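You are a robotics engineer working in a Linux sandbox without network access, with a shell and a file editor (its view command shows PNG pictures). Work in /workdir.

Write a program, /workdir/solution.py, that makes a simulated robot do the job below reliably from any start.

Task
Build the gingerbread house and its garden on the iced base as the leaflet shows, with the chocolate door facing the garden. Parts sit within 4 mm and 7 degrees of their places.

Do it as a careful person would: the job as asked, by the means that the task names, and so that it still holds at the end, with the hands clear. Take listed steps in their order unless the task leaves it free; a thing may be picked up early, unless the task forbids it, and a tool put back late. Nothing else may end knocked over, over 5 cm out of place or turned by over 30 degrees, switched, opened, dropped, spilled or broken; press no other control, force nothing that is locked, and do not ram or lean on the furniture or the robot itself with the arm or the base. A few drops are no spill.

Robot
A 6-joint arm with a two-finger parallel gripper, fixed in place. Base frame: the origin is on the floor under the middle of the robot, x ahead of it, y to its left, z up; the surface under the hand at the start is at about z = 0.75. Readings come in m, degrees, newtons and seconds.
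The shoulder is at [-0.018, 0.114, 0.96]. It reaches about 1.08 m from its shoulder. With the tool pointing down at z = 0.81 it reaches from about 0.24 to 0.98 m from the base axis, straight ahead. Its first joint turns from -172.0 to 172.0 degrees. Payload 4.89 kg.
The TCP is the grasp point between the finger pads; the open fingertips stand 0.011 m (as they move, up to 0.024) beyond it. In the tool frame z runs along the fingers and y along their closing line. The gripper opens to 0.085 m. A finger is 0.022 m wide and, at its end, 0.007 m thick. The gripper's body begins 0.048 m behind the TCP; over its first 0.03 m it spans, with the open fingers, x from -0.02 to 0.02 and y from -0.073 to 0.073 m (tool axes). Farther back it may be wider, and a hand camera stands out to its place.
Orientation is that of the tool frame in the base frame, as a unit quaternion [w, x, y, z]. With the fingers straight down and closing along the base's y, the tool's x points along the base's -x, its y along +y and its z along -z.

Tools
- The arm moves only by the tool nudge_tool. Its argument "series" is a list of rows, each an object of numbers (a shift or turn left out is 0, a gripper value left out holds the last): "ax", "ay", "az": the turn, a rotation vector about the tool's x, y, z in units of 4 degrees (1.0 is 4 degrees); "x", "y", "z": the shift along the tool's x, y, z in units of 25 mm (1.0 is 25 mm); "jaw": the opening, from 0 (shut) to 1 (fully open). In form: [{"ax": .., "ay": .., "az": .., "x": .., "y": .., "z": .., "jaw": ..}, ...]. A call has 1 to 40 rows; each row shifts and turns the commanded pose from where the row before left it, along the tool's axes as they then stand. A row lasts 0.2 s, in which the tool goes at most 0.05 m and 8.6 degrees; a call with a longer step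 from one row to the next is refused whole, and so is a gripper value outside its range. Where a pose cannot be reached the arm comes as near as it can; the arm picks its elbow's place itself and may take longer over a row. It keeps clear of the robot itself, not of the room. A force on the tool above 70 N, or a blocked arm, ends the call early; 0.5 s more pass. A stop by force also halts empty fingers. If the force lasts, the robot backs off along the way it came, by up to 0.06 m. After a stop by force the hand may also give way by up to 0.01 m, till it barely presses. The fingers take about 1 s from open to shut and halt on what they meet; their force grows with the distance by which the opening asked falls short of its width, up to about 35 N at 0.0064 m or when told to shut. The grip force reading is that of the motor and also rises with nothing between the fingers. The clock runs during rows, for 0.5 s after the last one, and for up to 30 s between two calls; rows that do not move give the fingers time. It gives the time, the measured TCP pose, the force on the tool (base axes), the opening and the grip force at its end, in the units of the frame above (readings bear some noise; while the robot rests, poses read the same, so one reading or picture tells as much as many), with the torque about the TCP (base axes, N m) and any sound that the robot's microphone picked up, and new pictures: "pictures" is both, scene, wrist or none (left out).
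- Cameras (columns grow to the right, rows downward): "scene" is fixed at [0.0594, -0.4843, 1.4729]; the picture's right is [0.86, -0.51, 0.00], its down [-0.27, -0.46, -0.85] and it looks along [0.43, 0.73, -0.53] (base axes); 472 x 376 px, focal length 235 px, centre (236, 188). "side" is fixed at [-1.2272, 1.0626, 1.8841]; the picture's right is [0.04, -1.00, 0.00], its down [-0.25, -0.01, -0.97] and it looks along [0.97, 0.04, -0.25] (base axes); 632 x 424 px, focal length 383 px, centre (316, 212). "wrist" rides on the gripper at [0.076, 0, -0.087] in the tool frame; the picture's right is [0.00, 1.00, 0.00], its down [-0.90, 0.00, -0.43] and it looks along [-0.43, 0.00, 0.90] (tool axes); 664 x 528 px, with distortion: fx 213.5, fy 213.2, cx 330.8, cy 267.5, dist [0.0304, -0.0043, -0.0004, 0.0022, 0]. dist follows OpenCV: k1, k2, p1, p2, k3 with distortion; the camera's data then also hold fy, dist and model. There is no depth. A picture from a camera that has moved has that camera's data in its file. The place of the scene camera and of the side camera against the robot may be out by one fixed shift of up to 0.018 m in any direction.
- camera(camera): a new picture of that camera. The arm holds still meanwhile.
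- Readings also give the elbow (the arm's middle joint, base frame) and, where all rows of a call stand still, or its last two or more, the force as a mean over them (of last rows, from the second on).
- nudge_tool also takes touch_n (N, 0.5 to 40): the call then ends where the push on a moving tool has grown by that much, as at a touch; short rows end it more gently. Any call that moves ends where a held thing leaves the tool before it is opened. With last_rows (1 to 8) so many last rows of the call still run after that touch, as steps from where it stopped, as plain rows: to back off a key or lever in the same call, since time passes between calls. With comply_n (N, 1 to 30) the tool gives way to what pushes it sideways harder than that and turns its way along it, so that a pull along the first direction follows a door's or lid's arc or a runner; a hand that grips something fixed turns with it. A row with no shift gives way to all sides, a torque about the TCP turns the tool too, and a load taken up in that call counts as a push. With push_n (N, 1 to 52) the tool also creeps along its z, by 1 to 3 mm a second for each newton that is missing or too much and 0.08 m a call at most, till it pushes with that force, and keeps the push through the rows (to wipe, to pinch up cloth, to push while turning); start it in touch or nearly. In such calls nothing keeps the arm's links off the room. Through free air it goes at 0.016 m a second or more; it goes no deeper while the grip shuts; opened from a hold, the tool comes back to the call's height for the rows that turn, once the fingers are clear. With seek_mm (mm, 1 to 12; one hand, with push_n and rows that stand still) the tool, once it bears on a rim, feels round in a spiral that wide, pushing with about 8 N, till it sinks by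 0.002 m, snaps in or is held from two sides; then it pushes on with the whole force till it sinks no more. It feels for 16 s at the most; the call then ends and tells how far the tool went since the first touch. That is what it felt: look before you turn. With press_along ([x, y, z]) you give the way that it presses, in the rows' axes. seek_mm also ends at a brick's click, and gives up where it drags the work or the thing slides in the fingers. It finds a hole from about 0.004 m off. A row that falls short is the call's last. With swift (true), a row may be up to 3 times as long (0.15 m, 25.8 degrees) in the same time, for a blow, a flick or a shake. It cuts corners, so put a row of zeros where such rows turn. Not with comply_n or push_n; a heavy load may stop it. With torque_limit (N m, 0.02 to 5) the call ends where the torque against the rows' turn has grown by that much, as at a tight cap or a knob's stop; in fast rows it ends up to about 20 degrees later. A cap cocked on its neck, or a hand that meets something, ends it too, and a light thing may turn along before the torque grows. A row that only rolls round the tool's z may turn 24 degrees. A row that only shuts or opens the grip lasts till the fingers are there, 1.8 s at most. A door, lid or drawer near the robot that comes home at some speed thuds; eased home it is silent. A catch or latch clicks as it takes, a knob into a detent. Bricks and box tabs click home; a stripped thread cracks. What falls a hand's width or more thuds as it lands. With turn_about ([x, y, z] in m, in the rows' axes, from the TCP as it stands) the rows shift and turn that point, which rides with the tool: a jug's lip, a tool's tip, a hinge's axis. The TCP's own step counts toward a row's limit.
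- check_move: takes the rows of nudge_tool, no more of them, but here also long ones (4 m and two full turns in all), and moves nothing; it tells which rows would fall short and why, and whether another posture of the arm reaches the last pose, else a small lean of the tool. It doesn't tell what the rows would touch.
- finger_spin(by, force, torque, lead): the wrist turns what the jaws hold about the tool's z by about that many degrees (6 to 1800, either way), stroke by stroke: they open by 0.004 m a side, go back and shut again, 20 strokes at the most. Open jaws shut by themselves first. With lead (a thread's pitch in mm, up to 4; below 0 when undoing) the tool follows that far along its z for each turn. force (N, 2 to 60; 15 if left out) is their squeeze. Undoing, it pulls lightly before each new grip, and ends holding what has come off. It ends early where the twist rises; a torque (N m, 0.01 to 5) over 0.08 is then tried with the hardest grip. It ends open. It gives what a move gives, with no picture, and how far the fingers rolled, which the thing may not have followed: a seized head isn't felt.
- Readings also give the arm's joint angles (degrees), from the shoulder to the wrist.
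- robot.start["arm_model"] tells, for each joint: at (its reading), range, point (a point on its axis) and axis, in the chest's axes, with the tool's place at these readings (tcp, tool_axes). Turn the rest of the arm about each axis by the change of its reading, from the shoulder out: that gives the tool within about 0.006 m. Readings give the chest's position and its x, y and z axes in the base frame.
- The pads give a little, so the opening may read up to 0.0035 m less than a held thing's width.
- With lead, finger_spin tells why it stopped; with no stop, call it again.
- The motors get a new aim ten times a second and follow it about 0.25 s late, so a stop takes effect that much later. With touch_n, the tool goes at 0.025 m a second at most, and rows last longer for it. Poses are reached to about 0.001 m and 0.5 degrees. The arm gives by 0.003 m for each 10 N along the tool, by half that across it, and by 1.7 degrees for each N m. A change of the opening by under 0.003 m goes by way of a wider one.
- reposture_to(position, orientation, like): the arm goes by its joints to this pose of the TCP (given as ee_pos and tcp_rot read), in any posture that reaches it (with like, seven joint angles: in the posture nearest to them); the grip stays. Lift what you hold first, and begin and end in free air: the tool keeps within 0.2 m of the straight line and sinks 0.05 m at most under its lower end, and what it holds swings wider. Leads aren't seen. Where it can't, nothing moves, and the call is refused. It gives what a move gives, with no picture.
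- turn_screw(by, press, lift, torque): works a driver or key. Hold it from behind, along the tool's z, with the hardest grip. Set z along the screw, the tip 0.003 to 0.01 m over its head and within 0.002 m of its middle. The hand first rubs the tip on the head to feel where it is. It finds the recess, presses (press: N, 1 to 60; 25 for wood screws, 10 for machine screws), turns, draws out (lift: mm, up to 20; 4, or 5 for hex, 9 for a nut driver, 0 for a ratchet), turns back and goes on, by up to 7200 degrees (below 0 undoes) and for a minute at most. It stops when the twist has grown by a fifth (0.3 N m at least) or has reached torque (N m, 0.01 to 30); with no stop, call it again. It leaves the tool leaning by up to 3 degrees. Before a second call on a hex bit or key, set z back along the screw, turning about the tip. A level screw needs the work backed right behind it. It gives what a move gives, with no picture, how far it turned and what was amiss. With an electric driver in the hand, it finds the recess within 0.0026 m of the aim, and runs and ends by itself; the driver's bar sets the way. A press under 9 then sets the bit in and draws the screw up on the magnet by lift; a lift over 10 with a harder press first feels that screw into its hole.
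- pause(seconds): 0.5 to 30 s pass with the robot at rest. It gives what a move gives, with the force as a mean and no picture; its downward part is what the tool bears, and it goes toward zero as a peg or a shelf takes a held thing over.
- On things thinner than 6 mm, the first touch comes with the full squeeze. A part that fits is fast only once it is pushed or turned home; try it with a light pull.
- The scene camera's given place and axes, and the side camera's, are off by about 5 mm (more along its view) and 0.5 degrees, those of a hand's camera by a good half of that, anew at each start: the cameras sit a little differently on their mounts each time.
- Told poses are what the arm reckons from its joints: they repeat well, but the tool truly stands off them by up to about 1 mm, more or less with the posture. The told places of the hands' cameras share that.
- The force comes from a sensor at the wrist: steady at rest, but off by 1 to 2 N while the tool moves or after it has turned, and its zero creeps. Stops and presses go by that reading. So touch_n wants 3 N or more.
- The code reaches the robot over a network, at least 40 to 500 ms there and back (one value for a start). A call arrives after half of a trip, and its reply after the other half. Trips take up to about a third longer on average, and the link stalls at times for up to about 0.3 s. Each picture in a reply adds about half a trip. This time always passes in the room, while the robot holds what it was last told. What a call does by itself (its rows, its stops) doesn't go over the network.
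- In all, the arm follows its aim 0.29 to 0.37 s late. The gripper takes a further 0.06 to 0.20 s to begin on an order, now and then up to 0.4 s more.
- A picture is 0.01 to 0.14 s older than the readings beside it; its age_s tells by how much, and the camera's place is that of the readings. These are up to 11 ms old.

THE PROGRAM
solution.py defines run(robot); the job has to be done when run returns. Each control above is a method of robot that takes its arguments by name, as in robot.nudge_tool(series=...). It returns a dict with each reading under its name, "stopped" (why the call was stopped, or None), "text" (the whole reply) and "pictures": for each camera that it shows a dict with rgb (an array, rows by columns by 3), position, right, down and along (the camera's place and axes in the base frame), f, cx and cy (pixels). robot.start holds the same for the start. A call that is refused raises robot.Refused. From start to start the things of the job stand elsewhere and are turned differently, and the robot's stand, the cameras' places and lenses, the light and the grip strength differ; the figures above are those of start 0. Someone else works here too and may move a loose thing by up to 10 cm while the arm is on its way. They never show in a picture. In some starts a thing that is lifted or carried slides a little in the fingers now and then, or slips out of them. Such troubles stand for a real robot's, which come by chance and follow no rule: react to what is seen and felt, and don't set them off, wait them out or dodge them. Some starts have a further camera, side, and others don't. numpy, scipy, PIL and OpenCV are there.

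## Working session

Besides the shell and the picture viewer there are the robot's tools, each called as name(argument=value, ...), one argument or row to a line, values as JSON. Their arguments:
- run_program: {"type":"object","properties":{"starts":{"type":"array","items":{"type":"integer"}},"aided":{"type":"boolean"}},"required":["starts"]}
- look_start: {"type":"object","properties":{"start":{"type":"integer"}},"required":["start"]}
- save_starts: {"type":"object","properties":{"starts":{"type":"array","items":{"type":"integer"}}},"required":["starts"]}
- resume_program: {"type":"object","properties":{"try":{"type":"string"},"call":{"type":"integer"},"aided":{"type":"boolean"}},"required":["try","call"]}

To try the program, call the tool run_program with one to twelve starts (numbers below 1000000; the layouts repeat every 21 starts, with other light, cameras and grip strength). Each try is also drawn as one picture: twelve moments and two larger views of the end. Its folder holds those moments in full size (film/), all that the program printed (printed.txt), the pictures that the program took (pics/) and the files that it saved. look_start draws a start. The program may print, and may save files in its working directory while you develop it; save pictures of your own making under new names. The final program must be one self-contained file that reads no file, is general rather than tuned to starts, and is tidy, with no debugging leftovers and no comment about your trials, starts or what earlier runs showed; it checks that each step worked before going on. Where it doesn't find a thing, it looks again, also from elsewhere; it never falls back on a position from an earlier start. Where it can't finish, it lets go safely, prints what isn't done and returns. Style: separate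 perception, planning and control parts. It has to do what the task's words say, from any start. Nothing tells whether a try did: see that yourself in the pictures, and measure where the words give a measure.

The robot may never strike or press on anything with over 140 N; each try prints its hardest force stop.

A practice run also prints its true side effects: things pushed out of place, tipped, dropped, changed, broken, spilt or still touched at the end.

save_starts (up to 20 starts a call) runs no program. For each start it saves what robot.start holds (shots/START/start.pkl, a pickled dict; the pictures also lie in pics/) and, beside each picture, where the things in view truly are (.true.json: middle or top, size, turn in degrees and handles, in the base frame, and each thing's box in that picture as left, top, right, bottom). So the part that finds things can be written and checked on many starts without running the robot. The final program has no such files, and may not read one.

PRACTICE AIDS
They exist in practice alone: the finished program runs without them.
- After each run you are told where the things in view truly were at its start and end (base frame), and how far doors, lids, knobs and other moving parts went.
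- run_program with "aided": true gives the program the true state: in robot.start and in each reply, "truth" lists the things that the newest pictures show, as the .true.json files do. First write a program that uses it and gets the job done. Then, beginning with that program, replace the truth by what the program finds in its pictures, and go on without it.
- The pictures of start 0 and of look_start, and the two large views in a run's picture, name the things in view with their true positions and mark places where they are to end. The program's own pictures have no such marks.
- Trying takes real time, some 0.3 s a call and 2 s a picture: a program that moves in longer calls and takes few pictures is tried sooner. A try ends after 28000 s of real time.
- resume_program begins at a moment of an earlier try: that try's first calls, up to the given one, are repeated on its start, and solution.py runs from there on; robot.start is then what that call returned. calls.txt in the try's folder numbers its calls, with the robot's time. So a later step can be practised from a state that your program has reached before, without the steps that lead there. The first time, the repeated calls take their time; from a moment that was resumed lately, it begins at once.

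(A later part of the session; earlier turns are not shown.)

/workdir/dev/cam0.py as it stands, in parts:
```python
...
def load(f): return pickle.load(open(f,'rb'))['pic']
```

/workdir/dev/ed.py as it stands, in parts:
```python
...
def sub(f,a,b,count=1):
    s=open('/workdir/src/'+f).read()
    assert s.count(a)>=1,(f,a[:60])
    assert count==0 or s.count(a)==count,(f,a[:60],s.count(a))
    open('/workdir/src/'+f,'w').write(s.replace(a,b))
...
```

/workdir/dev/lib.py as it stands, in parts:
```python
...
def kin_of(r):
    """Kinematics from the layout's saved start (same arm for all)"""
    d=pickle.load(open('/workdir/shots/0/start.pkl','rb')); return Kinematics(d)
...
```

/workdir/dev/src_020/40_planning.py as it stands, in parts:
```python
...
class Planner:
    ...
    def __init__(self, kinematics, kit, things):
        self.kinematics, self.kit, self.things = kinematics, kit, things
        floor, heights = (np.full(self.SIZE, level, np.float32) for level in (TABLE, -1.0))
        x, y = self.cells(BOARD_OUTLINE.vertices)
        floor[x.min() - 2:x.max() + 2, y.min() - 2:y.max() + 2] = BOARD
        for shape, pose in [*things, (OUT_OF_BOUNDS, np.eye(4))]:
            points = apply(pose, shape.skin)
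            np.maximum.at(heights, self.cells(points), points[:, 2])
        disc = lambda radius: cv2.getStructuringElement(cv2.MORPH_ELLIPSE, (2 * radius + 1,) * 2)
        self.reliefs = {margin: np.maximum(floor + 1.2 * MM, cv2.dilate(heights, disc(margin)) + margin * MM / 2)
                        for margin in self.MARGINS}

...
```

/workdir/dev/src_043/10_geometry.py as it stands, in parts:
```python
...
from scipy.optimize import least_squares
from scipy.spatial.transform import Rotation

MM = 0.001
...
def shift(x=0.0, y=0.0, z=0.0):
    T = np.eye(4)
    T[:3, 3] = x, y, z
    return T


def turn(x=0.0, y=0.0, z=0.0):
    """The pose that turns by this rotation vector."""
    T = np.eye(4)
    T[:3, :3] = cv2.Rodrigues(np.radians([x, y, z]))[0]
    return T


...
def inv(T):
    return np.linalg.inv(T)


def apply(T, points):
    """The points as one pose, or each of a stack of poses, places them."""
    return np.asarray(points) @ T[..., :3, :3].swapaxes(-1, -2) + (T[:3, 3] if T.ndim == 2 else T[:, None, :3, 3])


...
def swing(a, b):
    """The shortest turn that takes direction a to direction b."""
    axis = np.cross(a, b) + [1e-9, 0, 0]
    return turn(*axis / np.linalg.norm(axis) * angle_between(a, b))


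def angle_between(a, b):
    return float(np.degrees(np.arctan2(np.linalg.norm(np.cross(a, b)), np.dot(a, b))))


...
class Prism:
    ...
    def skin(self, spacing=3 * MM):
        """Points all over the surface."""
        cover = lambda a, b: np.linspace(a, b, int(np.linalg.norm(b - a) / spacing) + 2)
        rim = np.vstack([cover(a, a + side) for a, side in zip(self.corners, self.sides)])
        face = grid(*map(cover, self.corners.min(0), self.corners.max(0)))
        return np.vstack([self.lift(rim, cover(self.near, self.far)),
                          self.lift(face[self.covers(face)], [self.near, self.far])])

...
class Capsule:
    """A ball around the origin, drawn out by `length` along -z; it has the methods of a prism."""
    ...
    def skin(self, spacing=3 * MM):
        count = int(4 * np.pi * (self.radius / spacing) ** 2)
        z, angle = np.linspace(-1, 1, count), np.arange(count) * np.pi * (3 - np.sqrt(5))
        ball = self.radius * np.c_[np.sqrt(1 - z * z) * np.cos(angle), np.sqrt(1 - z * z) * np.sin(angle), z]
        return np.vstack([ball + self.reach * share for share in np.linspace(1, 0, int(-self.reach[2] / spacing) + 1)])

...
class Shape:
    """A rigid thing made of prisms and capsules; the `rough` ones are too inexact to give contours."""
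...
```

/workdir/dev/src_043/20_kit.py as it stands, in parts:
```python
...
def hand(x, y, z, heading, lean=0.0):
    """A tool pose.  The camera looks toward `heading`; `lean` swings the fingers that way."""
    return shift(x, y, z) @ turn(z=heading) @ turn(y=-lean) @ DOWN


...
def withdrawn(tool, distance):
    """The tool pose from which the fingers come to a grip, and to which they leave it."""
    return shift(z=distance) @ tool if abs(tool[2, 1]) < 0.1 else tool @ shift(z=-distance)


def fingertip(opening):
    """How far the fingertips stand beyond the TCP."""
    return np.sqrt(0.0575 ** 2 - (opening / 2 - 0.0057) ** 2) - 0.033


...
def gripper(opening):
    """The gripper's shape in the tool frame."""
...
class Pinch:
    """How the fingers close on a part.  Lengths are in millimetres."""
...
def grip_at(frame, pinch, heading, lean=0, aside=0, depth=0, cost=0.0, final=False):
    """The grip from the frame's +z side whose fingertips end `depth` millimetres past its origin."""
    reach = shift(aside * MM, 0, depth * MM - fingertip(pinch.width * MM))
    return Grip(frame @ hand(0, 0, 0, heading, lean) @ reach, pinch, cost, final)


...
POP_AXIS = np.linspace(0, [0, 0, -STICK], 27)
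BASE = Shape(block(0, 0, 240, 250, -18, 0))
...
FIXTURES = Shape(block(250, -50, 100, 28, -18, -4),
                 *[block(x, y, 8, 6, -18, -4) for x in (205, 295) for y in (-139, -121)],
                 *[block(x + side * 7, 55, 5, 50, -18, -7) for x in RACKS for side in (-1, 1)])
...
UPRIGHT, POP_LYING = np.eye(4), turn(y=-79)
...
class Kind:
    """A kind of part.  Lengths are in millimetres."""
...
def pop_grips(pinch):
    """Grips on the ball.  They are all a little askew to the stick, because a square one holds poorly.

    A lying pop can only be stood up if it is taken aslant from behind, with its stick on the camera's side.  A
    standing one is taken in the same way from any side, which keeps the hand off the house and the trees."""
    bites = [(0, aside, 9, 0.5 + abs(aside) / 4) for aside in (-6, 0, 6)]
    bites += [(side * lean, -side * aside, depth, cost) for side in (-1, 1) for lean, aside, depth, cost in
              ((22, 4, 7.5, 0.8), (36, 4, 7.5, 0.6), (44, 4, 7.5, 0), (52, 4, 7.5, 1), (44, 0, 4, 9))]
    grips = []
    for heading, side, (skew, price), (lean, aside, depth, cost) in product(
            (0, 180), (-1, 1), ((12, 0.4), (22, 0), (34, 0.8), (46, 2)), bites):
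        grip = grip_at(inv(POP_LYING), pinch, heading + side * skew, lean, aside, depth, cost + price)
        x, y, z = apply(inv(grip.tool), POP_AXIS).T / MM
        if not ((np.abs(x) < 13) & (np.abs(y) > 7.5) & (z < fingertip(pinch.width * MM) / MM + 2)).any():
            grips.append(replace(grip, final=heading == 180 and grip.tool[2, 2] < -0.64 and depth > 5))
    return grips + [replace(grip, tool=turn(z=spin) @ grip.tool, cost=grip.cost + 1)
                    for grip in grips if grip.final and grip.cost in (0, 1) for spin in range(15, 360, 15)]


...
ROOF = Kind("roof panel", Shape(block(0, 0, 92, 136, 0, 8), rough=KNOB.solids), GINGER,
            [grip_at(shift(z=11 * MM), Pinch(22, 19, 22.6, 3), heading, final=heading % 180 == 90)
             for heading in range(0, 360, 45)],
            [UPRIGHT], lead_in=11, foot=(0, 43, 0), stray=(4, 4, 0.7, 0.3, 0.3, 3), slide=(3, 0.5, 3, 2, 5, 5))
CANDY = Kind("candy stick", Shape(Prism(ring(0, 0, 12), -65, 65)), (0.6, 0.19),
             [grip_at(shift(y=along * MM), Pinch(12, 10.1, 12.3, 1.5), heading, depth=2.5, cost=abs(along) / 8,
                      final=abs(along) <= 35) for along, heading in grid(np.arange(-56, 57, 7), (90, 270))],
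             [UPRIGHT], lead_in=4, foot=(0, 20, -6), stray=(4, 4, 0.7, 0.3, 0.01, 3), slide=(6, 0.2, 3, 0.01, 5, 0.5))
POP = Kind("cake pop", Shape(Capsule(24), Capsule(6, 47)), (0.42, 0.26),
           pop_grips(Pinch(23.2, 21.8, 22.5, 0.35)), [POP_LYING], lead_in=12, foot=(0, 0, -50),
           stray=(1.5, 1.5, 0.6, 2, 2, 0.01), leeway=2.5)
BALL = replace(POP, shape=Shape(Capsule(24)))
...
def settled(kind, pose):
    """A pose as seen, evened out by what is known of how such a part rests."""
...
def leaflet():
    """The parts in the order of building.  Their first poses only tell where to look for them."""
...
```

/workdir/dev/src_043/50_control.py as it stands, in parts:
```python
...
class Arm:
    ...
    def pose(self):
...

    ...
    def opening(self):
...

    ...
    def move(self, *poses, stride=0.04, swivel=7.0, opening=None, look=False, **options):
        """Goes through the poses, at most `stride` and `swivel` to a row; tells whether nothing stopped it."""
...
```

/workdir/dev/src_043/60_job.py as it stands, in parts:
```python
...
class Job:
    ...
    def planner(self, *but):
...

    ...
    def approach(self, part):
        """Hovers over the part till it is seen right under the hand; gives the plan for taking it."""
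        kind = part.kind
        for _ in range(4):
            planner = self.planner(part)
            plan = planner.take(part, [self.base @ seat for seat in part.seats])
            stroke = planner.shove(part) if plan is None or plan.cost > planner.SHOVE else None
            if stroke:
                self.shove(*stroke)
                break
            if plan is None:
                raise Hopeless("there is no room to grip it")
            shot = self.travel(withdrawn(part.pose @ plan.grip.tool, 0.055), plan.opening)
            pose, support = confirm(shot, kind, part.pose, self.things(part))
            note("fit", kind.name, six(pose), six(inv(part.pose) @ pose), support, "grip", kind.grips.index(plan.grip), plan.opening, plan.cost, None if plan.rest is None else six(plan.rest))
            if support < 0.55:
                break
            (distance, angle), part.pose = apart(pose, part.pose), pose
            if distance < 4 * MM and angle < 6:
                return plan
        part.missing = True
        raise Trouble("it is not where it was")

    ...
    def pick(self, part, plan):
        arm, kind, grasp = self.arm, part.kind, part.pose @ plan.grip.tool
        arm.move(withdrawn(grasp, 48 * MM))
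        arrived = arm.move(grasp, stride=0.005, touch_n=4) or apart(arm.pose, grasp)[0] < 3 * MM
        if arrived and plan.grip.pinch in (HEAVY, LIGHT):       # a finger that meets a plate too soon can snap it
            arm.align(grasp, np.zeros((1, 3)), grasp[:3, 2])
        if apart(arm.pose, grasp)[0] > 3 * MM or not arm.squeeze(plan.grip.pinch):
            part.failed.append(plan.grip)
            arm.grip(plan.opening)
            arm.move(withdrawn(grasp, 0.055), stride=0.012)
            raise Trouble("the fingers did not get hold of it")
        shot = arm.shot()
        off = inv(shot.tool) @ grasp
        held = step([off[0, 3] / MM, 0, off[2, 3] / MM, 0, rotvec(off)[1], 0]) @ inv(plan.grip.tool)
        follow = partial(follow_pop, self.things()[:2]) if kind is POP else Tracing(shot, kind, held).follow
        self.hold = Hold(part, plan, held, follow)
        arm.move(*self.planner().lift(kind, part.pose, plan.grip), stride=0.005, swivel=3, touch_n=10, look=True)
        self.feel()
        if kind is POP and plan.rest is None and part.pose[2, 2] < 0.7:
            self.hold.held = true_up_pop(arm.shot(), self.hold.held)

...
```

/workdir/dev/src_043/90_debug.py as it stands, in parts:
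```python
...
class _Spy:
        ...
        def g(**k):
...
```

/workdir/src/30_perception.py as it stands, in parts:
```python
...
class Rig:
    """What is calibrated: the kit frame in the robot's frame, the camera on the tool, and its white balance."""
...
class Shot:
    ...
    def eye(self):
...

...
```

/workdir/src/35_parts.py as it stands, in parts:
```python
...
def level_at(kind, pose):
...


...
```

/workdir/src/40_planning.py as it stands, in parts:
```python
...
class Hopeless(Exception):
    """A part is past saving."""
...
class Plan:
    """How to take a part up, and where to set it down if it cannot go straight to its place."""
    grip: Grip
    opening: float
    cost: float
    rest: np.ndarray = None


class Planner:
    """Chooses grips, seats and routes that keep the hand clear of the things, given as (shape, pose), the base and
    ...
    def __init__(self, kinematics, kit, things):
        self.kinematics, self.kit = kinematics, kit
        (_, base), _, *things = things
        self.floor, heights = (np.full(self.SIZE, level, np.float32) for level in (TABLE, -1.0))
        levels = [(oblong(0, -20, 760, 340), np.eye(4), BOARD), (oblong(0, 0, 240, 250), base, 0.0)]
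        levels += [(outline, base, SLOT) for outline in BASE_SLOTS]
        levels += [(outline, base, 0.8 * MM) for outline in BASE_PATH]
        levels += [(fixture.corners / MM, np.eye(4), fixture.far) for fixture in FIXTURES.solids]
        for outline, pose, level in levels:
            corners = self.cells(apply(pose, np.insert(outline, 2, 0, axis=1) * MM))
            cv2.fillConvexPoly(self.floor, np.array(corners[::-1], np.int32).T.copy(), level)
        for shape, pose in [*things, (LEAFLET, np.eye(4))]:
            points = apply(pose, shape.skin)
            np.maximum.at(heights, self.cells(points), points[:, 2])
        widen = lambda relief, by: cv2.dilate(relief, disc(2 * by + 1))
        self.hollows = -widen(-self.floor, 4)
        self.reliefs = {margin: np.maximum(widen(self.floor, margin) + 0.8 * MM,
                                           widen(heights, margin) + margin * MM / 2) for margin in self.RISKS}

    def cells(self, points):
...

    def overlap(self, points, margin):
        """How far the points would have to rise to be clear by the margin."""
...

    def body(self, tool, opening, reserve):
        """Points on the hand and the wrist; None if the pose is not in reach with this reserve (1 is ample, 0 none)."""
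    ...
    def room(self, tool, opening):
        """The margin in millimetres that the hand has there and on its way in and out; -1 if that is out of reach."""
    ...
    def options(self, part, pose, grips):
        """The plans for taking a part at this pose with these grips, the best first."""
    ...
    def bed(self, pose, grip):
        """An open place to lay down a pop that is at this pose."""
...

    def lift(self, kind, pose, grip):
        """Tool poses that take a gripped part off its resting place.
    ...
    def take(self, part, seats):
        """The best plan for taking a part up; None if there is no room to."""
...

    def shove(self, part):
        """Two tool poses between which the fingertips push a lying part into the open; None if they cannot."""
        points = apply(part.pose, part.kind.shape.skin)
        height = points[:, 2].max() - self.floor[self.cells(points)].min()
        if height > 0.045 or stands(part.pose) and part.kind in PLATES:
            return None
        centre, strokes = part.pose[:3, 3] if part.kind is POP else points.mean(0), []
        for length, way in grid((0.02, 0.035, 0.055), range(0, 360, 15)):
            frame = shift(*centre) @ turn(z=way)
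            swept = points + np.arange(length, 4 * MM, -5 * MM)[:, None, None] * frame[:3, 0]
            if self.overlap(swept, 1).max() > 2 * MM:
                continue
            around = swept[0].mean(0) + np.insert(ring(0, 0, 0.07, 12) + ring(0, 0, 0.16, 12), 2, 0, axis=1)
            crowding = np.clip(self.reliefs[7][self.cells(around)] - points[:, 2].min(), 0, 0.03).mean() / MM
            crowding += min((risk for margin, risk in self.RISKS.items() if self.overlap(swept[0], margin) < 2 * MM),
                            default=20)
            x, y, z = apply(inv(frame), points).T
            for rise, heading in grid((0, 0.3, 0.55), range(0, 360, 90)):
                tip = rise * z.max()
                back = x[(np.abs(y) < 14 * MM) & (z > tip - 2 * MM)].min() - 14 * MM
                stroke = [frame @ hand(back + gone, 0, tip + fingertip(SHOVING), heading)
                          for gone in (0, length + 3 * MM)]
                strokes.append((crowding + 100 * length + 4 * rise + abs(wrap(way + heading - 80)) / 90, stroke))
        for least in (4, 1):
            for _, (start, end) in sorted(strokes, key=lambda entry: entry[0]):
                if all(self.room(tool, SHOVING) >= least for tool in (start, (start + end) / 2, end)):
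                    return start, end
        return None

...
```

```bash
cd /workdir/dev; (time python3 ev_layouts.py) > /tmp/before.txt 2>&1 & 
sed -i 's/((12, 0.4), (22, 0), (34, 0.8), (46, 2))/((12, 0.4), (22, 0), (34, 0.8), (46, 2))/' ../src/20_kit.py
cat > /tmp/t.py <<'E'
from lib import *
import lib
pinch=POP.grips[0].pinch
bites = [(0, aside, 9, 0.5 + abs(aside) / 4) for aside in (-6, 0, 6)]
bites += [(side * lean, -side * aside, depth, cost) for side in (-1, 1) for lean, aside, depth, cost in
              ((22, 4, 7.5, 0.8), (36, 4, 7.5, 0.6), (44, 4, 7.5, 0), (52, 4, 7.5, 1), (44, 0, 4, 9))]
tip=fingertip(pinch.width*MM)/MM
for skew in (12,17,22,27,34,46):
  for lean,aside,depth,cost in bites:
    grip = grip_at(inv(POP_LYING), pinch, 180+skew, lean, aside, depth, cost)
    x, y, z = apply(inv(grip.tool), POP_AXIS).T / MM
    m=(np.abs(x) < 13)& (z < tip + 2)
    print(skew,lean,aside,depth,'maxy %.1f'%np.abs(y[m]).max(), 'final',grip.tool[2,2].round(2), 'ball',(inv(grip.tool)[:3,3]/MM).round(1))
E
python3 - < /tmp/t.py; wait; cat /tmp/before.txt
```

```text
12 0 -6 9 maxy 1.2 final -0.19 ball [  6.00   0.00  15.20]
12 0 0 9 maxy 2.7 final -0.19 ball [-0.00 -0.00 15.20]
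12 0 6 9 maxy 3.9 final -0.19 ball [-6.00 -0.00 15.20]
12 -22 4 7.5 maxy 3.5 final -0.54 ball [-4.00  0.00 16.70]
12 -36 4 7.5 maxy 2.4 final -0.72 ball [-4.00 -0.00 16.70]
12 -44 4 7.5 maxy 2.4 final -0.8 ball [-4.00 -0.00 16.70]
12 -52 4 7.5 maxy 2.0 final -0.87 ball [-4.00  0.00 16.70]
12 -44 0 4 maxy 1.2 final -0.8 ball [-0.00 -0.00 20.20]
12 22 -4 7.5 maxy 1.6 final 0.18 ball [  4.00   0.00  16.70]
12 36 -4 7.5 maxy 2.0 final 0.41 ball [  4.00   0.00  16.70]
12 44 -4 7.5 maxy 2.0 final 0.53 ball [  4.00   0.00  16.70]
12 52 -4 7.5 maxy 2.4 final 0.64 ball [ 4.00 -0.00 16.70]
12 44 0 4 maxy 3.1 final 0.53 ball [ 0.00 -0.00 20.20]
17 0 -6 9 maxy 1.7 final -0.19 ball [  6.00   0.00  15.20]
17 0 0 9 maxy 3.9 final -0.19 ball [-0.00 -0.00 15.20]
17 0 6 9 maxy 5.5 final -0.19 ball [-6.00 -0.00 15.20]
17 -22 4 7.5 maxy 5.0 final -0.53 ball [-4.00 -0.00 16.70]
17 -36 4 7.5 maxy 3.3 final -0.71 ball [-4.00  0.00 16.70]
17 -44 4 7.5 maxy 3.3 final -0.79 ball [-4.00 -0.00 16.70]
17 -52 4 7.5 maxy 2.8 final -0.86 ball [-4.00  0.00 16.70]
17 -44 0 4 maxy 1.7 final -0.79 ball [ 0.00 -0.00 20.20]
17 22 -4 7.5 maxy 2.2 final 0.17 ball [  4.00   0.00  16.70]
17 36 -4 7.5 maxy 2.8 final 0.4 ball [  4.00   0.00  16.70]
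17 44 -4 7.5 maxy 2.8 final 0.51 ball [ 4.00 -0.00 16.70]
17 52 -4 7.5 maxy 3.3 final 0.62 ball [  4.00   0.00  16.70]
17 44 0 4 maxy 4.4 final 0.51 ball [  0.00   0.00  20.20]
22 0 -6 9 maxy 2.1 final -0.19 ball [  6.00   0.00  15.20]
22 0 0 9 maxy 5.0 final -0.19 ball [-0.00 -0.00 15.20]
22 0 6 9 maxy 7.1 final -0.19 ball [-6.00  0.00 15.20]
22 -22 4 7.5 maxy 6.4 final -0.52 ball [-4.00  0.00 16.70]
22 -36 4 7.5 maxy 5.0 final -0.69 ball [-4.00  0.00 16.70]
22 -44 4 7.5 maxy 4.2 final -0.77 ball [-4.00 -0.00 16.70]
22 -52 4 7.5 maxy 3.5 final -0.83 ball [-4.00  0.00 16.70]
22 -44 0 4 maxy 2.8 final -0.77 ball [-0.00 -0.00 20.20]
22 22 -4 7.5 maxy 3.5 final 0.16 ball [  4.00   0.00  16.70]
22 36 -4 7.5 maxy 3.5 final 0.38 ball [ 4.00 -0.00 16.70]
22 44 -4 7.5 maxy 3.5 final 0.49 ball [  4.00   0.00  16.70]
22 52 -4 7.5 maxy 4.2 final 0.6 ball [ 4.00 -0.00 16.70]
22 44 0 4 maxy 5.7 final 0.49 ball [-0.00  0.00 20.20]
27 0 -6 9 maxy 3.4 final -0.19 ball [ 6.00 -0.00 15.20]
27 0 0 9 maxy 6.0 final -0.19 ball [-0.00 -0.00 15.20]
27 0 6 9 maxy 9.4 final -0.19 ball [-6.00  0.00 15.20]
27 -22 4 7.5 maxy 7.7 final -0.5 ball [-4.00  0.00 16.70]
27 -36 4 7.5 maxy 6.0 final -0.67 ball [-4.00 -0.00 16.70]
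27 -44 4 7.5 maxy 5.1 final -0.74 ball [-4.00  0.00 16.70]
27 -52 4 7.5 maxy 5.1 final -0.81 ball [-4.00  0.00 16.70]
27 -44 0 4 maxy 3.4 final -0.74 ball [  0.00   0.00  20.20]
27 22 -4 7.5 maxy 4.3 final 0.15 ball [  4.00   0.00  16.70]
27 36 -4 7.5 maxy 4.3 final 0.36 ball [ 4.00 -0.00 16.70]
27 44 -4 7.5 maxy 5.1 final 0.47 ball [ 4.00 -0.00 16.70]
27 52 -4 7.5 maxy 5.1 final 0.57 ball [  4.00   0.00  16.70]
27 44 0 4 maxy 6.9 final 0.47 ball [ 0.00 -0.00 20.20]
34 0 -6 9 maxy 4.2 final -0.19 ball [ 6.00 -0.00 15.20]
34 0 0 9 maxy 8.4 final -0.19 ball [-0.00 -0.00 15.20]
34 0 6 9 maxy 12.7 final -0.19 ball [-6.00 -0.00 15.20]
34 -22 4 7.5 maxy 10.6 final -0.48 ball [-4.00  0.00 16.70]
34 -36 4 7.5 maxy 7.4 final -0.63 ball [-4.00 -0.00 16.70]
34 -44 4 7.5 maxy 7.4 final -0.7 ball [-4.00  0.00 16.70]
34 -52 4 7.5 maxy 6.3 final -0.76 ball [-4.00  0.00 16.70]
34 -44 0 4 maxy 4.2 final -0.7 ball [ 0.00 -0.00 20.20]
34 22 -4 7.5 maxy 5.3 final 0.13 ball [  4.00   0.00  16.70]
34 36 -4 7.5 maxy 6.3 final 0.32 ball [  4.00   0.00  16.70]
34 44 -4 7.5 maxy 6.3 final 0.43 ball [ 4.00 -0.00 16.70]
34 52 -4 7.5 maxy 7.4 final 0.52 ball [ 4.00 -0.00 16.70]
34 44 0 4 maxy 9.5 final 0.43 ball [-0.00 -0.00 20.20]
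46 0 -6 9 maxy 6.8 final -0.19 ball [  6.00   0.00  15.20]
46 0 0 9 maxy 12.2 final -0.19 ball [-0.00 -0.00 15.20]
46 0 6 9 maxy 19.0 final -0.19 ball [-6.00  0.00 15.20]
46 -22 4 7.5 maxy 14.9 final -0.43 ball [-4.00  0.00 16.70]
46 -36 4 7.5 maxy 10.9 final -0.56 ball [-4.00 -0.00 16.70]
46 -44 4 7.5 maxy 10.9 final -0.61 ball [-4.00  0.00 16.70]
46 -52 4 7.5 maxy 9.5 final -0.65 ball [-4.00 -0.00 16.70]
46 -44 0 4 maxy 6.8 final -0.61 ball [  0.00   0.00  20.20]
46 22 -4 7.5 maxy 8.1 final 0.08 ball [ 4.00 -0.00 16.70]
46 36 -4 7.5 maxy 9.5 final 0.25 ball [  4.00   0.00  16.70]
46 44 -4 7.5 maxy 9.5 final 0.34 ball [  4.00   0.00  16.70]
46 52 -4 7.5 maxy 10.9 final 0.42 ball [  4.00   0.00  16.70]
46 44 0 4 maxy 13.6 final 0.34 ball [ 0.00 -0.00 20.20]
0 | [164.00 -25.00  -6.00] cost 9.2 | [280.00 -50.00  34.00] cost 1.0
1 | [  46.00 -187.00   -6.00] cost 1.1 | [147.00  99.00  -6.00] cost 29.4D
2 | [195.00 -25.00  -6.00] cost None SHOVE [array([217.00, -38.00,  22.00]), array([198.00, -27.00,  22.00])] h60 room 12 5.1s | [280.00 -50.00  34.00] cost 1.0
3 | [194.00 132.00  -6.00] cost 16.1D | [280.00 -50.00  34.00] cost 1.0
4 | [188.00 -92.00  -6.00] cost 17.3D | [ -21.00 -205.00  -13.00] cost 17.0D
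5 | [158.00  -9.00  -6.00] cost 1.2 | [ 104.00 -182.00   -6.00] cost 1.3
6 | [ 104.00 -151.00   -6.00] cost 7.2 | [ 181.00 -177.00   -6.00] cost 0.7
7 | [197.00  -1.00  -6.00] cost 1.3 | [182.00 109.00  -6.00] cost 16.1D
8 | [ 188.00 -162.00   -6.00] cost 16.0D | [182.00 131.00  -6.00] cost 21.3D
9 | [160.00 102.00  -6.00] cost 2.3 | [ 133.00 -176.00   -6.00] cost 1.4
10 | [178.00 -81.00  -6.00] cost 4.8 | [ 199.00 -164.00   -6.00] cost 19.9
11 | [ -14.00 -154.00   -6.00] cost 16.7D | [233.00 108.00  -6.00] cost 17.9
12 | [ 148.00 -100.00   -6.00] cost 15.5 | [  64.00 -203.00  -13.00] cost None SHOVE [array([  73.00, -169.00,   11.00]), array([  67.00, -191.00,   11.00])] h75 room 12 3.6s
13 | [164.00 -55.00  -6.00] cost 17.7D | [192.00 -94.00  -6.00] cost 22.7
14 | [ 137.00 -140.00   -6.00] cost 1.3 | [ -57.00 -165.00   -6.00] cost 1.2
15 | [ 156.00 -157.00   -6.00] cost 1.6 | [  64.00 -203.00  -13.00] cost 20.2D
16 | [166.00 -70.00  -6.00] cost 1.1 | [ 115.00 -155.00   -6.00] cost 16.4D
17 | [280.00 -50.00  34.00] cost 1.0 | [171.00 -47.00  -6.00] cost 10.0
18 | [154.00 110.00  -6.00] cost 17.2D | [ 115.00 -155.00   -6.00] cost 16.8D
19 | [145.00 -82.00  -6.00] cost 17.3D | [ 157.00 -156.00   -6.00] cost 0.9
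20 | [182.00 -41.00  -6.00] cost 18.4D | [  94.00 -176.00   -6.00] cost 16.2D

real	1m10.661s
user	1m14.354s
sys	0m0.416s
```

```bash
cd /workdir/dev; cat > /tmp/t.py <<'E'
from ed import *
sub('20_kit.py',"((12, 0.4), (22, 0), (34, 0.8), (46, 2)), bites)","((12, 0.4), (22, 0), (27, 0.8), (34, 2)), bites)")
sub('20_kit.py',"(np.abs(y) > 7.5)","(np.abs(y) > 5.2)")
sub('20_kit.py',"""They are all a little askew to the stick, because a square one holds poorly.

""","""They are all a little askew to the stick, because a square one holds poorly, but the
    stick has to stay well clear of the fingers, which would snap it.

""")
E
python3 - < /tmp/t.py; sed -n '/^def pop_grips/,/^GINGER/p' ../src/20_kit.py; (time python3 ev_layouts.py) > /tmp/after.txt 2>&1; cat /tmp/after.txt
```

```text
def pop_grips(pinch):
    """Grips on the ball.  They are all a little askew to the stick, because a square one holds poorly, but the
    stick has to stay well clear of the fingers, which would snap it.

    A lying pop can only be stood up if it is taken aslant from behind, with its stick on the camera's side.  A
    standing one is taken in the same way from any side, which keeps the hand off the house and the trees."""
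    bites = [(0, aside, 9, 0.5 + abs(aside) / 4) for aside in (-6, 0, 6)]
    bites += [(side * lean, -side * aside, depth, cost) for side in (-1, 1) for lean, aside, depth, cost in
              ((22, 4, 7.5, 0.8), (36, 4, 7.5, 0.6), (44, 4, 7.5, 0), (52, 4, 7.5, 1), (44, 0, 4, 9))]
    grips = []
    for heading, side, (skew, price), (lean, aside, depth, cost) in product(
            (0, 180), (-1, 1), ((12, 0.4), (22, 0), (27, 0.8), (34, 2)), bites):
        grip = grip_at(inv(POP_LYING), pinch, heading + side * skew, lean, aside, depth, cost + price)
        x, y, z = apply(inv(grip.tool), POP_AXIS).T / MM
        if not ((np.abs(x) < 13) & (np.abs(y) > 5.2) & (z < fingertip(pinch.width * MM) / MM + 2)).any():
            grips.append(replace(grip, final=heading == 180 and grip.tool[2, 2] < -0.64 and depth > 5))
    return grips + [replace(grip, tool=turn(z=spin) @ grip.tool, cost=grip.cost + 1)
                    for grip in grips if grip.final and grip.cost in (0, 1) for spin in range(15, 360, 15)]


GINGER = 0.51, 0.305
0 | [164.00 -25.00  -6.00] cost 16.1D | [280.00 -50.00  34.00] cost 1.0
1 | [  46.00 -187.00   -6.00] cost 1.1 | [147.00  99.00  -6.00] cost 36.3D SHOVE [array([ 147.00,  125.00,   18.00]), array([ 147.00,  102.00,   18.00])] h90 room 12 2.1s
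2 | [195.00 -25.00  -6.00] cost None SHOVE [array([217.00, -38.00,  22.00]), array([198.00, -27.00,  22.00])] h60 room 12 5.0s | [280.00 -50.00  34.00] cost 1.0
3 | [194.00 132.00  -6.00] cost 16.1D | [280.00 -50.00  34.00] cost 1.0
4 | [188.00 -92.00  -6.00] cost 17.3D | [ -21.00 -205.00  -13.00] cost 17.7D
5 | [158.00  -9.00  -6.00] cost 1.2 | [ 104.00 -182.00   -6.00] cost 1.3
6 | [ 104.00 -151.00   -6.00] cost 7.2 | [ 181.00 -177.00   -6.00] cost 0.7
7 | [197.00  -1.00  -6.00] cost 1.3 | [182.00 109.00  -6.00] cost 16.1D
8 | [ 188.00 -162.00   -6.00] cost 16.0D | [182.00 131.00  -6.00] cost 21.3D
9 | [160.00 102.00  -6.00] cost 2.3 | [ 133.00 -176.00   -6.00] cost 1.4
10 | [178.00 -81.00  -6.00] cost 4.8 | [ 199.00 -164.00   -6.00] cost None SHOVE [array([ 164.00, -155.00,   18.00]), array([ 186.00, -160.00,   18.00])] h75 room 12 4.0s
11 | [ -14.00 -154.00   -6.00] cost 16.7D | [233.00 108.00  -6.00] cost 17.9
12 | [ 148.00 -100.00   -6.00] cost 15.5 | [  64.00 -203.00  -13.00] cost None SHOVE [array([  73.00, -169.00,   11.00]), array([  67.00, -191.00,   11.00])] h75 room 12 3.5s
13 | [164.00 -55.00  -6.00] cost 17.7D | [192.00 -94.00  -6.00] cost 22.7
14 | [ 137.00 -140.00   -6.00] cost 1.3 | [ -57.00 -165.00   -6.00] cost 1.2
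15 | [ 156.00 -157.00   -6.00] cost 1.6 | [  64.00 -203.00  -13.00] cost 20.2D
16 | [166.00 -70.00  -6.00] cost 1.1 | [ 115.00 -155.00   -6.00] cost 16.4D
17 | [280.00 -50.00  34.00] cost 1.0 | [171.00 -47.00  -6.00] cost 14.4
18 | [154.00 110.00  -6.00] cost 17.2D | [ 115.00 -155.00   -6.00] cost 16.8D
19 | [145.00 -82.00  -6.00] cost 17.3D | [ 157.00 -156.00   -6.00] cost 0.9
20 | [182.00 -41.00  -6.00] cost 19.5D | [  94.00 -176.00   -6.00] cost 16.2D

real	1m13.789s
user	1m17.714s
sys	0m0.400s
```

```bash
cd /workdir/dev; cat > /tmp/t.py <<'E'
from lib import *
import lib
kin=kin_of(None); rig=Rig(*pickle.load(open('/tmp/rig232.pkl','rb')))
def scene(i,ball,tip):
    parts=leaflet()
    for k,p in enumerate(parts):
        if k<i: p.pose=p.seats[0]; p.missing=False
    p=parts[i]; p.pose=settled(POP,shift(*np.array(ball)*MM)@swing([0,0,1],np.subtract(ball,tip))); p.missing=False
    return p,[(BASE,np.eye(4)),(FIXTURES,np.eye(4))]+[(q.kind.shape,q.pose) for q in parts if q is not p and not q.missing]
for i,ball,tip in ((9,(-43,-35,44),(-36,-58,0)),(10,(43,-35,44),(36,-58,0)),(9,(-27,-20,31),(-36,-58,0)),(10,(27,-20,31),(36,-58,0)),(9,(-55,-35,39),(-36,-58,0)),(10,(55,-35,39),(36,-58,0))):
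    p,th=scene(i,ball,tip); P=Planner(kin,rig.kit,th); t=time.time()
    print(ball,'tilt',angle_between(p.pose[:3,2],[0,0,1]).round())
    for spin in range(-90,91,15):
        o=P.options(p,p.pose@turn(z=spin),[g for g in POP.grips[:140] if True])
        if o: print('  spin',spin,len(o),[(POP.grips.index(q.grip),round(q.cost,1),q.opening) for q in o[:4]])
    print('  ',time.time()-t)
print(len(POP.grips), sum(1 for g in POP.grips if not g.final))
E
python3 - < /tmp/t.py
```

```text
Traceback (most recent call last):
  File "<stdin>", line 12, in <module>
AttributeError: 'float' object has no attribute 'round'
```

```bash
cd /workdir/dev; sed -i 's/angle_between(p.pose\[:3,2\],\[0,0,1\]).round()/round(angle_between(p.pose[:3,2],[0,0,1]))/; s/POP.grips\[:140\] if True/POP.grips[:N]/; s/^def scene/N=max(k for k,g in enumerate(POP.grips) if not g.final)+1\ndef scene/' /tmp/t.py; python3 - < /tmp/t.py
```

```text
(-43, -35, 44) tilt 29
   1.2683229446411133
(43, -35, 44) tilt 29
   1.3220415115356445
(-27, -20, 31) tilt 52
   1.3923890590667725
(27, -20, 31) tilt 52
   1.2617053985595703
(-55, -35, 39) tilt 37
   1.2701857089996338
(55, -35, 39) tilt 37
   1.2537331581115723
270 116
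```

```bash
cd /workdir/dev; cat > /tmp/sc.py <<'E'
from lib import *
import lib
kin=kin_of(None); rig=Rig(*pickle.load(open('/tmp/rig232.pkl','rb')))
N=max(k for k,g in enumerate(POP.grips) if not g.final)+1
def scene(i,ball,tip):
    parts=leaflet()
    for k,p in enumerate(parts):
        if k<i: p.pose=p.seats[0]; p.missing=False
    p=parts[i]; p.pose=settled(POP,shift(*np.array(ball)*MM)@swing([0,0,1],np.subtract(ball,tip))); p.missing=False
    return p,[(BASE,np.eye(4)),(FIXTURES,np.eye(4))]+[(q.kind.shape,q.pose) for q in parts if q is not p and not q.missing]
CASES=((9,(-43,-35,44),(-36,-58,0)),(10,(43,-35,44),(36,-58,0)),(9,(-27,-20,31),(-36,-58,0)),(10,(27,-20,31),(36,-58,0)),(9,(-55,-35,39),(-36,-58,0)),(10,(55,-35,39),(36,-58,0)))
E
cat /tmp/sc.py > /tmp/t.py; cat >> /tmp/t.py <<'E'
pinch=POP.grips[0].pinch
for i,ball,tip in CASES:
    p,th=scene(i,ball,tip); P=Planner(kin,rig.kit,th); t=time.time(); out=[]
    for heading,lean,roll,aside,depth in product(range(0,360,15),(0,15,30,45,55),(0,-30,30,-60,60,90),(-4,0,4),(4,7.5)):
        tool=shift(*p.pose[:3,3])@hand(0,0,0,heading,lean)@turn(z=roll)@shift(aside*MM,0,depth*MM-fingertip(pinch.width*MM))
        ov=P.overlap(apply(tool,gripper(pinch.opening(5)).skin),1)
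        if ov>0: continue
        x, y, z = apply(inv(tool)@p.pose, POP_AXIS).T / MM
        if ((np.abs(x) < 13) & (np.abs(y) > 5.2) & (z < fingertip(pinch.width * MM) / MM + 2)).any(): continue
        out.append((P.room(tool,pinch.opening(5)),heading,lean,roll,aside,depth))
    print(ball,len(out),np.unique([o[0] for o in out],return_counts=True),sorted(out)[::-1][:12],round(time.time()-t))
E
python3 - < /tmp/t.py
```

```text
(-43, -35, 44) 0 (array([], dtype=float64), array([], dtype=int64)) [] 2
(43, -35, 44) 0 (array([], dtype=float64), array([], dtype=int64)) [] 2
(-27, -20, 31) 0 (array([], dtype=float64), array([], dtype=int64)) [] 2
(27, -20, 31) 0 (array([], dtype=float64), array([], dtype=int64)) [] 2
(-55, -35, 39) 0 (array([], dtype=float64), array([], dtype=int64)) [] 2
(55, -35, 39) 0 (array([], dtype=float64), array([], dtype=int64)) [] 2
```

```bash
cd /workdir/dev; cat /tmp/sc.py > /tmp/t.py; cat >> /tmp/t.py <<'E'
from scipy.spatial import cKDTree
pinch=POP.grips[0].pinch
print(len(gripper(pinch.opening(5)).skin),len(ROOF.shape.skin))
for i,ball,tip in CASES:
    p,th=scene(i,ball,tip); P=Planner(kin,rig.kit,th); t=time.time(); out=[]
    tree=cKDTree(np.vstack([apply(T,s.skin) for s,T in th[2:]]))
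    sk=gripper(pinch.opening(5)).skin
    for heading,lean,roll,aside,depth in product(range(30,151,15),(15,30,45,55),(0,-30,30,-60,60,90),(-6,0,6),(4,7.5)):
        tool=shift(*p.pose[:3,3])@hand(0,0,0,heading,lean)@turn(z=roll)@shift(aside*MM,0,depth*MM-fingertip(pinch.width*MM))
        x, y, z = apply(inv(tool)@p.pose, POP_AXIS).T / MM
        if ((np.abs(x) < 13) & (np.abs(y) > 5.2) & (z < fingertip(pinch.width * MM) / MM + 2)).any(): continue
        pts=apply(tool,sk); d=tree.query(pts,distance_upper_bound=0.01)[0].min()
        out.append((round(min(d,pts[:,2].min())/MM,1),heading,lean,roll,aside,depth,P.body(tool,0.028,1) is not None))
    print(ball,len(out),sorted(out)[::-1][:12],round(time.time()-t))
E
python3 - < /tmp/t.py 2>&1 | sed 's/np.float64//g'
```

```text
13524 3862
(-43, -35, 44) 581 [((6.3), 135, 45, 30, 6, 4, True), ((6.2), 105, 30, 0, 6, 4, True), ((5.3), 120, 55, 0, 6, 4, True), ((5.2), 120, 45, 0, 6, 4, True), ((4.6), 105, 30, 0, 6, 7.5, True), ((4.5), 105, 45, 0, 6, 4, True), ((4.3), 135, 30, 30, 6, 4, True), ((4.2), 135, 45, 30, 6, 7.5, True), ((4.2), 120, 45, 0, 6, 7.5, True), ((3.9), 120, 55, 0, 6, 7.5, True), ((3.7), 120, 55, 0, 0, 4, True), ((3.6), 105, 55, 0, 6, 4, True)] 4
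(43, -35, 44) 581 [((6.2), 75, 30, 0, 6, 4, True), ((5.3), 60, 55, 0, 6, 4, True), ((5.2), 60, 45, 0, 6, 4, True), ((4.6), 75, 30, 0, 6, 7.5, True), ((4.5), 75, 45, 0, 6, 4, True), ((4.3), 45, 30, -30, 6, 4, True), ((4.2), 60, 45, 0, 6, 7.5, True), ((3.9), 60, 55, 0, 6, 7.5, True), ((3.7), 60, 55, 0, 0, 4, True), ((3.6), 75, 55, 0, 6, 4, True), ((3.6), 75, 45, 0, 6, 7.5, True), ((3.3), 90, 15, 0, 6, 4, True)] 4
(-27, -20, 31) 395 [((0.8), 120, 45, 30, 6, 7.5, True), ((0.8), 90, 55, -30, -6, 4, True), ((0.8), 90, 45, 0, 6, 7.5, True), ((0.8), 90, 45, 0, 6, 4, True), ((0.7), 135, 55, 30, 0, 4, True), ((0.7), 105, 55, 0, -6, 4, True), ((0.7), 105, 45, 0, 0, 4, True), ((0.7), 90, 55, 0, 6, 7.5, True), ((0.7), 90, 55, 0, 6, 4, True), ((0.7), 90, 55, 0, 0, 7.5, True), ((0.7), 90, 55, 0, -6, 7.5, True), ((0.7), 90, 45, 0, 0, 7.5, True)] 3
(27, -20, 31) 395 [((0.8), 90, 55, 30, -6, 4, True), ((0.8), 90, 45, 0, 6, 7.5, True), ((0.8), 90, 45, 0, 6, 4, True), ((0.7), 90, 55, 0, 6, 7.5, True), ((0.7), 90, 55, 0, 6, 4, True), ((0.7), 90, 55, 0, 0, 7.5, True), ((0.7), 90, 55, 0, -6, 7.5, True), ((0.7), 90, 45, 0, 0, 7.5, True), ((0.7), 75, 55, 0, -6, 4, True), ((0.7), 75, 45, 0, 0, 4, True), ((0.6), 105, 55, 0, -6, 4, True), ((0.6), 90, 55, 0, 0, 4, True)] 4
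(-55, -35, 39) 506 [((0.7), 60, 15, 0, 0, 4, True), ((0.7), 45, 15, 0, 0, 4, True), ((0.7), 30, 45, -30, -6, 4, True), ((0.7), 30, 30, -30, 6, 4, True), ((0.7), 30, 15, 30, 0, 4, True), ((0.7), 30, 15, 0, -6, 4, True), ((0.6), 150, 55, 30, 0, 7.5, True), ((0.6), 135, 45, 30, -6, 4, True), ((0.6), 135, 45, 0, 6, 7.5, True), ((0.6), 120, 55, 0, -6, 7.5, True), ((0.6), 90, 15, 30, 0, 4, True), ((0.6), 45, 55, -30, 0, 7.5, True)] 4
(55, -35, 39) 506 [((0.7), 150, 45, 30, -6, 4, True), ((0.7), 150, 30, 30, 6, 4, True), ((0.7), 150, 15, 0, -6, 4, True), ((0.7), 150, 15, -30, 0, 4, True), ((0.7), 135, 15, 0, 0, 4, True), ((0.7), 120, 15, 0, 0, 4, True), ((0.6), 150, 55, 30, 6, 7.5, True), ((0.6), 150, 55, 30, 0, 7.5, True), ((0.6), 150, 45, 0, 6, 4, True), ((0.6), 150, 45, 0, -6, 4, True), ((0.6), 150, 30, 60, 0, 4, True), ((0.6), 150, 30, 30, 0, 4, True)] 4
```

```bash
cd /workdir/dev; head -30 ../src/10_geometry.py; cat > /tmp/t.py <<'E'
from ed import *
sub('20_kit.py','''def pop_grips(pinch):
    """Grips on the ball.  They are all a little askew to the stick, because a square one holds poorly, but the
    stick has to stay well clear of the fingers, which would snap it.
''','''def spares_stick(grip):
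    """Whether a pop's stick stays well clear of the fingers, which would snap it."""
    x, y, z = apply(inv(grip.tool), POP_AXIS).T / MM
    return not ((np.abs(x) < 13) & (np.abs(y) > 5.2) & (z < fingertip(grip.pinch.width * MM) / MM + 2)).any()


def pop_grips(pinch):
    """Grips on the ball.  They are all a little askew to the stick, because a square one holds poorly.
''')
sub('20_kit.py','''        x, y, z = apply(inv(grip.tool), POP_AXIS).T / MM
        if not ((np.abs(x) < 13) & (np.abs(y) > 5.2) & (z < fingertip(pinch.width * MM) / MM + 2)).any():
''','''        if spares_stick(grip):
''')
sub('20_kit.py','''POP = Kind("cake pop", Shape(Capsule(24), Capsule(6, 47)), (0.42, 0.26),
           pop_grips(Pinch(23.2, 21.8, 22.5, 0.35)), [POP_LYING], lead_in=12, foot=(0, 0, -50),
           stray=(1.5, 1.5, 0.6, 2, 2, 0.01), leeway=2.5)''','''GENTLE = Pinch(23.2, 21.8, 22.5, 0.35)
POP = Kind("cake pop", Shape(Capsule(24), Capsule(6, 47)), (0.42, 0.26), pop_grips(GENTLE), [POP_LYING],
           lead_in=12, foot=(0, 0, -50), stray=(1.5, 1.5, 0.6, 2, 2, 0.01), leeway=2.5)''')
sub('40_planning.py','''    rest: np.ndarray = None

''','''    rest: np.ndarray = None
    roofed: bool = False     # whether the part has to be drawn out the way that the fingers came

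''')
sub('40_planning.py','''        self.kinematics, self.kit = kinematics, kit
''','''        self.kinematics, self.kit, self.things = kinematics, kit, things
''')
sub('40_planning.py','''    def shove(self, part):
        """Two tool''','''    def reach_in(self, part):
        """A plan for a pop that has fallen against the house, where the fingers have to go in under the roof."""
        aloft = lambda shape, pose: shape in (ROOF.shape, CANDY.shape) and pose[2, 3] > 0.05
        roof = [apply(pose, shape.skin) for shape, pose in self.things if aloft(shape, pose)]
        if part.kind is not POP or not roof:
            return None
        roofless = Planner(self.kinematics, self.kit, [thing for thing in self.things if not aloft(*thing)])
        roof, ball, plans = KDTree(np.vstack(roof)), inv(part.pose) @ level_at(BALL, part.pose), []
        grips = [grip_at(ball @ turn(z=way) @ turn(y=-lean), GENTLE, roll, 0, aside, depth, abs(aside) / 4 - depth)
                 for way, lean, roll, aside, depth in product(range(30, 151, 15), (30, 42, 54), (-60, -35, -13, 13, 35, 60),
                                                              (-5, 0, 5), (4.5, 7.5))]
        for plan in roofless.options(part, part.pose, filter(spares_stick, grips)):
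            tool = part.pose @ plan.grip.tool
            way = np.array([withdrawn(tool, distance) for distance in np.arange(0, 0.03, 6 * MM)])
            gap = roof.query(apply(way, gripper(plan.opening).skin[::2]), distance_upper_bound=6 * MM)[0].min() / MM
            if gap > 1.5 and self.room(withdrawn(tool, 0.04), plan.opening) >= 2:
                plans.append(replace(plan, cost=plan.cost + 3 * max(0, 6 - gap), roofed=True))
        plan = min(plans, key=lambda plan: plan.cost, default=None)
        return plan and replace(plan, rest=self.bed(part.pose, plan.grip))

    def shove(self, part):
        """Two tool''')
sub('60_job.py','''            if plan is None:
                raise Hopeless("there is no room to grip it")''','''            plan = plan or planner.reach_in(part)
            if plan is None:
                raise Hopeless("there is no room to grip it")''')
sub('60_job.py','"grip", kind.grips.index(plan.grip),','"grip", plan.roofed or kind.grips.index(plan.grip),')
sub('60_job.py','''        arm.move(*self.planner().lift(kind, part.pose, plan.grip), stride=0.005, swivel=3, touch_n=10, look=True)''','''        lift = [withdrawn(grasp, 0.045)] if plan.roofed else self.planner().lift(kind, part.pose, plan.grip)
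        arm.move(*lift, stride=0.005, swivel=3, touch_n=10, look=True)''')
sub('10_geometry.py','from scipy.spatial.transform','from scipy.spatial import KDTree\nfrom scipy.spatial.transform')
E
python3 - < /tmp/t.py
cat /tmp/sc.py > /tmp/t.py; cat >> /tmp/t.py <<'E'
def tipped(x,y):
    z=np.sqrt(50**2-(x+36)**2-(y+58)**2); return (9,(x,y,round(z)),(-36,-58,0))
for i,ball,tip in CASES[:3]+CASES[4:5]+(tipped(-10,-19),tipped(-18,-19),tipped(-22,-19),tipped(-38,-34.5),tipped(-48,-34.5),tipped(-32,-32),(9,(-10,-19,12),(-30,-62,3))):
    p,th=scene(i,ball,tip); P=Planner(kin,rig.kit,th); t=time.time()
    q=P.take(p,p.seats); t1=time.time()-t; s=P.shove(p); t=time.time(); plan=P.reach_in(p)
    print(ball,'take',q and round(q.cost),round(t1),'shove',s is not None,'reach',end=' ')
    if plan:
        T=p.pose@plan.grip.tool; print(round(plan.cost,1),plan.opening,'axis',T[:3,2],'y',T[:3,1],'ball',inv(plan.grip.tool)[:3,3]*1000,'rest',plan.rest[:3,3]*1000,end=' ')
    print(round(time.time()-t,1))
E
python3 - < /tmp/t.py
```

```text
"""Builds the gingerbread house and its garden on the iced base.

Parts: geometry, kit model, perception, planning, control, job.
Poses are 4x4 matrices, lengths are metres and angles degrees.  The kit frame has its origin in the
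middle of the iced top, z up, and the garden on its -y side.
"""
from collections.abc import Callable
from contextlib import suppress
from copy import copy
from dataclasses import dataclass, field, replace
from functools import cached_property, lru_cache, partial
from itertools import islice, pairwise, product

import cv2
import numpy as np
from scipy.ndimage import binary_fill_holes, gaussian_filter1d, maximum_filter1d
from scipy.optimize import least_squares
from scipy.spatial.transform import Rotation

MM = 0.001


# ======================================================================================== geometry

def shift(x=0.0, y=0.0, z=0.0):
    T = np.eye(4)
    T[:3, 3] = x, y, z
    return T


(-43, -35, 44) take None 2 shove False reach 1.7 0.0302 axis [-0.35  0.35 -0.87] y [-0.93 -0.23  0.29] ball [-4.99  0.01 19.69] rest [-198.65 -140.01   -6.05] 7.3
(43, -35, 44) take None 3 shove False reach 1.4 0.0302 axis [ 0.35  0.35 -0.87] y [-0.93  0.23 -0.29] ball [-4.99  0.01 19.68] rest [ 131.35 -165.01   -6.05] 6.6
(-27, -20, 31) take None 4 shove False reach 0.9
(-55, -35, 39) take None 2 shove False reach 0.9
(-10, -19, 17) take None 3 shove False reach 0.7
(-18, -19, 26) take None 2 shove False reach 0.7
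(-22, -19, 28) take None 2 shove False reach 0.7
(-38, -34.5, 44) take None 2 shove False reach -4.6 0.0302 axis [-0.21  0.78 -0.59] y [-0.91 -0.38 -0.18] ball [-0.00  0.02 16.69] rest [-198.65 -140.01   -6.05] 6.9
(-48, -34.5, 42) take None 2 shove False reach 15.5 0.0302 axis [-0.35  0.35 -0.87] y [-0.93 -0.23  0.29] ball [-4.99  0.01 19.69] rest [-198.65 -140.01   -6.05] 1.5
(-32, -32, 43) take None 2 shove False reach -6.0 0.0352 axis [-0.33  0.58 -0.74] y [-0.93 -0.34  0.15] ball [-5.00  0.02 16.69] rest [-198.65 -140.01   -6.05] 6.8
(-10, -19, 12) take None 4 shove False reach 1.2
```

```bash
cd /workdir/dev; cat /tmp/sc.py > /tmp/t.py; cat >> /tmp/t.py <<'E'
def tipped(x,y):
    z=np.sqrt(50**2-(x+36)**2-(y+58)**2); return (9,(x,y,round(z)),(-36,-58,0))
for i,ball,tip in (tipped(-10,-19),tipped(-18,-19),tipped(-25,-19)):
    p,th=scene(i,ball,tip); R=Planner(kin,rig.kit,[t for t in th if t[0] not in (ROOF.shape,CANDY.shape)])
    b=inv(p.pose)@level_at(BALL,p.pose); out=[]
    for way,lean,roll,aside,depth in product(range(30,151,15),(30,42,54),(-90,-60,-35,-13,13,35,60,90),(-7,-5,0,5,7),(3,4.5,7.5)):
        g=grip_at(b@turn(z=way)@turn(y=-lean),GENTLE,roll,0,aside,depth); pts=apply(p.pose@g.tool,gripper(GENTLE.opening(5)).skin)
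        o=R.reliefs[1][R.cells(pts)]-pts[:,2]; out.append((int((o>0).sum()),spares_stick(g),way,lean,roll,aside,depth,(pts[o.argmax()]*1000).round().tolist(),R.room(p.pose@g.tool,GENTLE.opening(5)) if o.max()<=0 else None))
    print(ball); [print('  ',o) for o in sorted(out,key=lambda o:o[0])[:8]]; print('  spared',[o for o in sorted(out,key=lambda o:o[0]) if o[1]][:3])
E
python3 - < /tmp/t.py
```

```text
(-10, -19, 17)
   (0, False, 90, 30, -13, 7, 3, [2.0, -36.0, 4.0], 1)
   (0, False, 90, 30, 13, 5, 3, [-28.0, -35.0, 4.0], 1)
   (0, False, 90, 30, 13, 5, 4.5, [-28.0, -35.0, 3.0], 1)
   (0, False, 90, 30, 13, 7, 3, [-27.0, -37.0, 3.0], 2)
   (0, False, 90, 30, 13, 7, 4.5, [-27.0, -36.0, 2.0], 1)
   (0, False, 90, 42, 13, 5, 3, [-28.0, -32.0, 1.0], 1)
   (0, True, 105, 30, -35, 7, 3, [-39.0, -23.0, 62.0], 1)
   (0, False, 105, 30, -13, 5, 3, [6.0, -31.0, 5.0], 2)
  spared [(0, True, 105, 30, -35, 7, 3, [-39.0, -23.0, 62.0], 1), (0, True, 135, 30, -60, 5, 3, [5.0, -34.0, 2.0], 1), (3, True, 105, 30, -35, 5, 3, [-24.0, -8.0, 22.0], None)]
(-18, -19, 26)
   (0, False, 150, 54, -90, 7, 3, [85.0, -55.0, 72.0], 1)
   (0, False, 150, 54, 90, -7, 3, [85.0, -55.0, 72.0], 1)
   (2, True, 120, 54, -35, 7, 3, [-39.0, -21.0, 34.0], None)
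   (2, False, 120, 54, -13, 7, 3, [-2.0, -7.0, 24.0], None)
   (2, True, 135, 54, -60, 7, 3, [67.0, -54.0, 30.0], None)
   (4, False, 90, 54, 35, 7, 3, [-2.0, -7.0, 37.0], None)
   (4, False, 105, 54, 13, 7, 3, [0.0, -7.0, 32.0], None)
   (4, False, 150, 54, -90, 7, 4.5, [-30.0, -7.0, 41.0], None)
  spared [(2, True, 120, 54, -35, 7, 3, [-39.0, -21.0, 34.0], None), (2, True, 135, 54, -60, 7, 3, [67.0, -54.0, 30.0], None), (5, True, 120, 54, -35, 5, 3, [-39.0, -21.0, 33.0], None)]
(-25, -19, 29)
   (6, False, 75, 54, 60, 7, 3, [-39.0, -22.0, 15.0], None)
   (11, False, 90, 54, 35, 7, 3, [-9.0, -7.0, 40.0], None)
   (13, False, 90, 42, 35, 7, 3, [-8.0, -7.0, 36.0], None)
   (15, False, 75, 54, 60, 5, 3, [-43.0, -22.0, 14.0], None)
   (15, False, 90, 54, 35, 5, 3, [-9.0, -8.0, 40.0], None)
   (15, False, 105, 42, 13, 7, 3, [-6.0, -7.0, 31.0], None)
   (15, False, 120, 30, -13, 7, 3, [-6.0, -7.0, 26.0], None)
   (15, False, 120, 42, -13, 7, 3, [-6.0, -7.0, 26.0], None)
  spared [(15, True, 135, 54, -60, 7, 3, [-39.0, -23.0, 34.0], None), (17, True, 135, 42, -35, 7, 3, [-7.0, -8.0, 21.0], None), (18, True, 120, 54, -35, 7, 3, [-40.0, -22.0, 31.0], None)]
```

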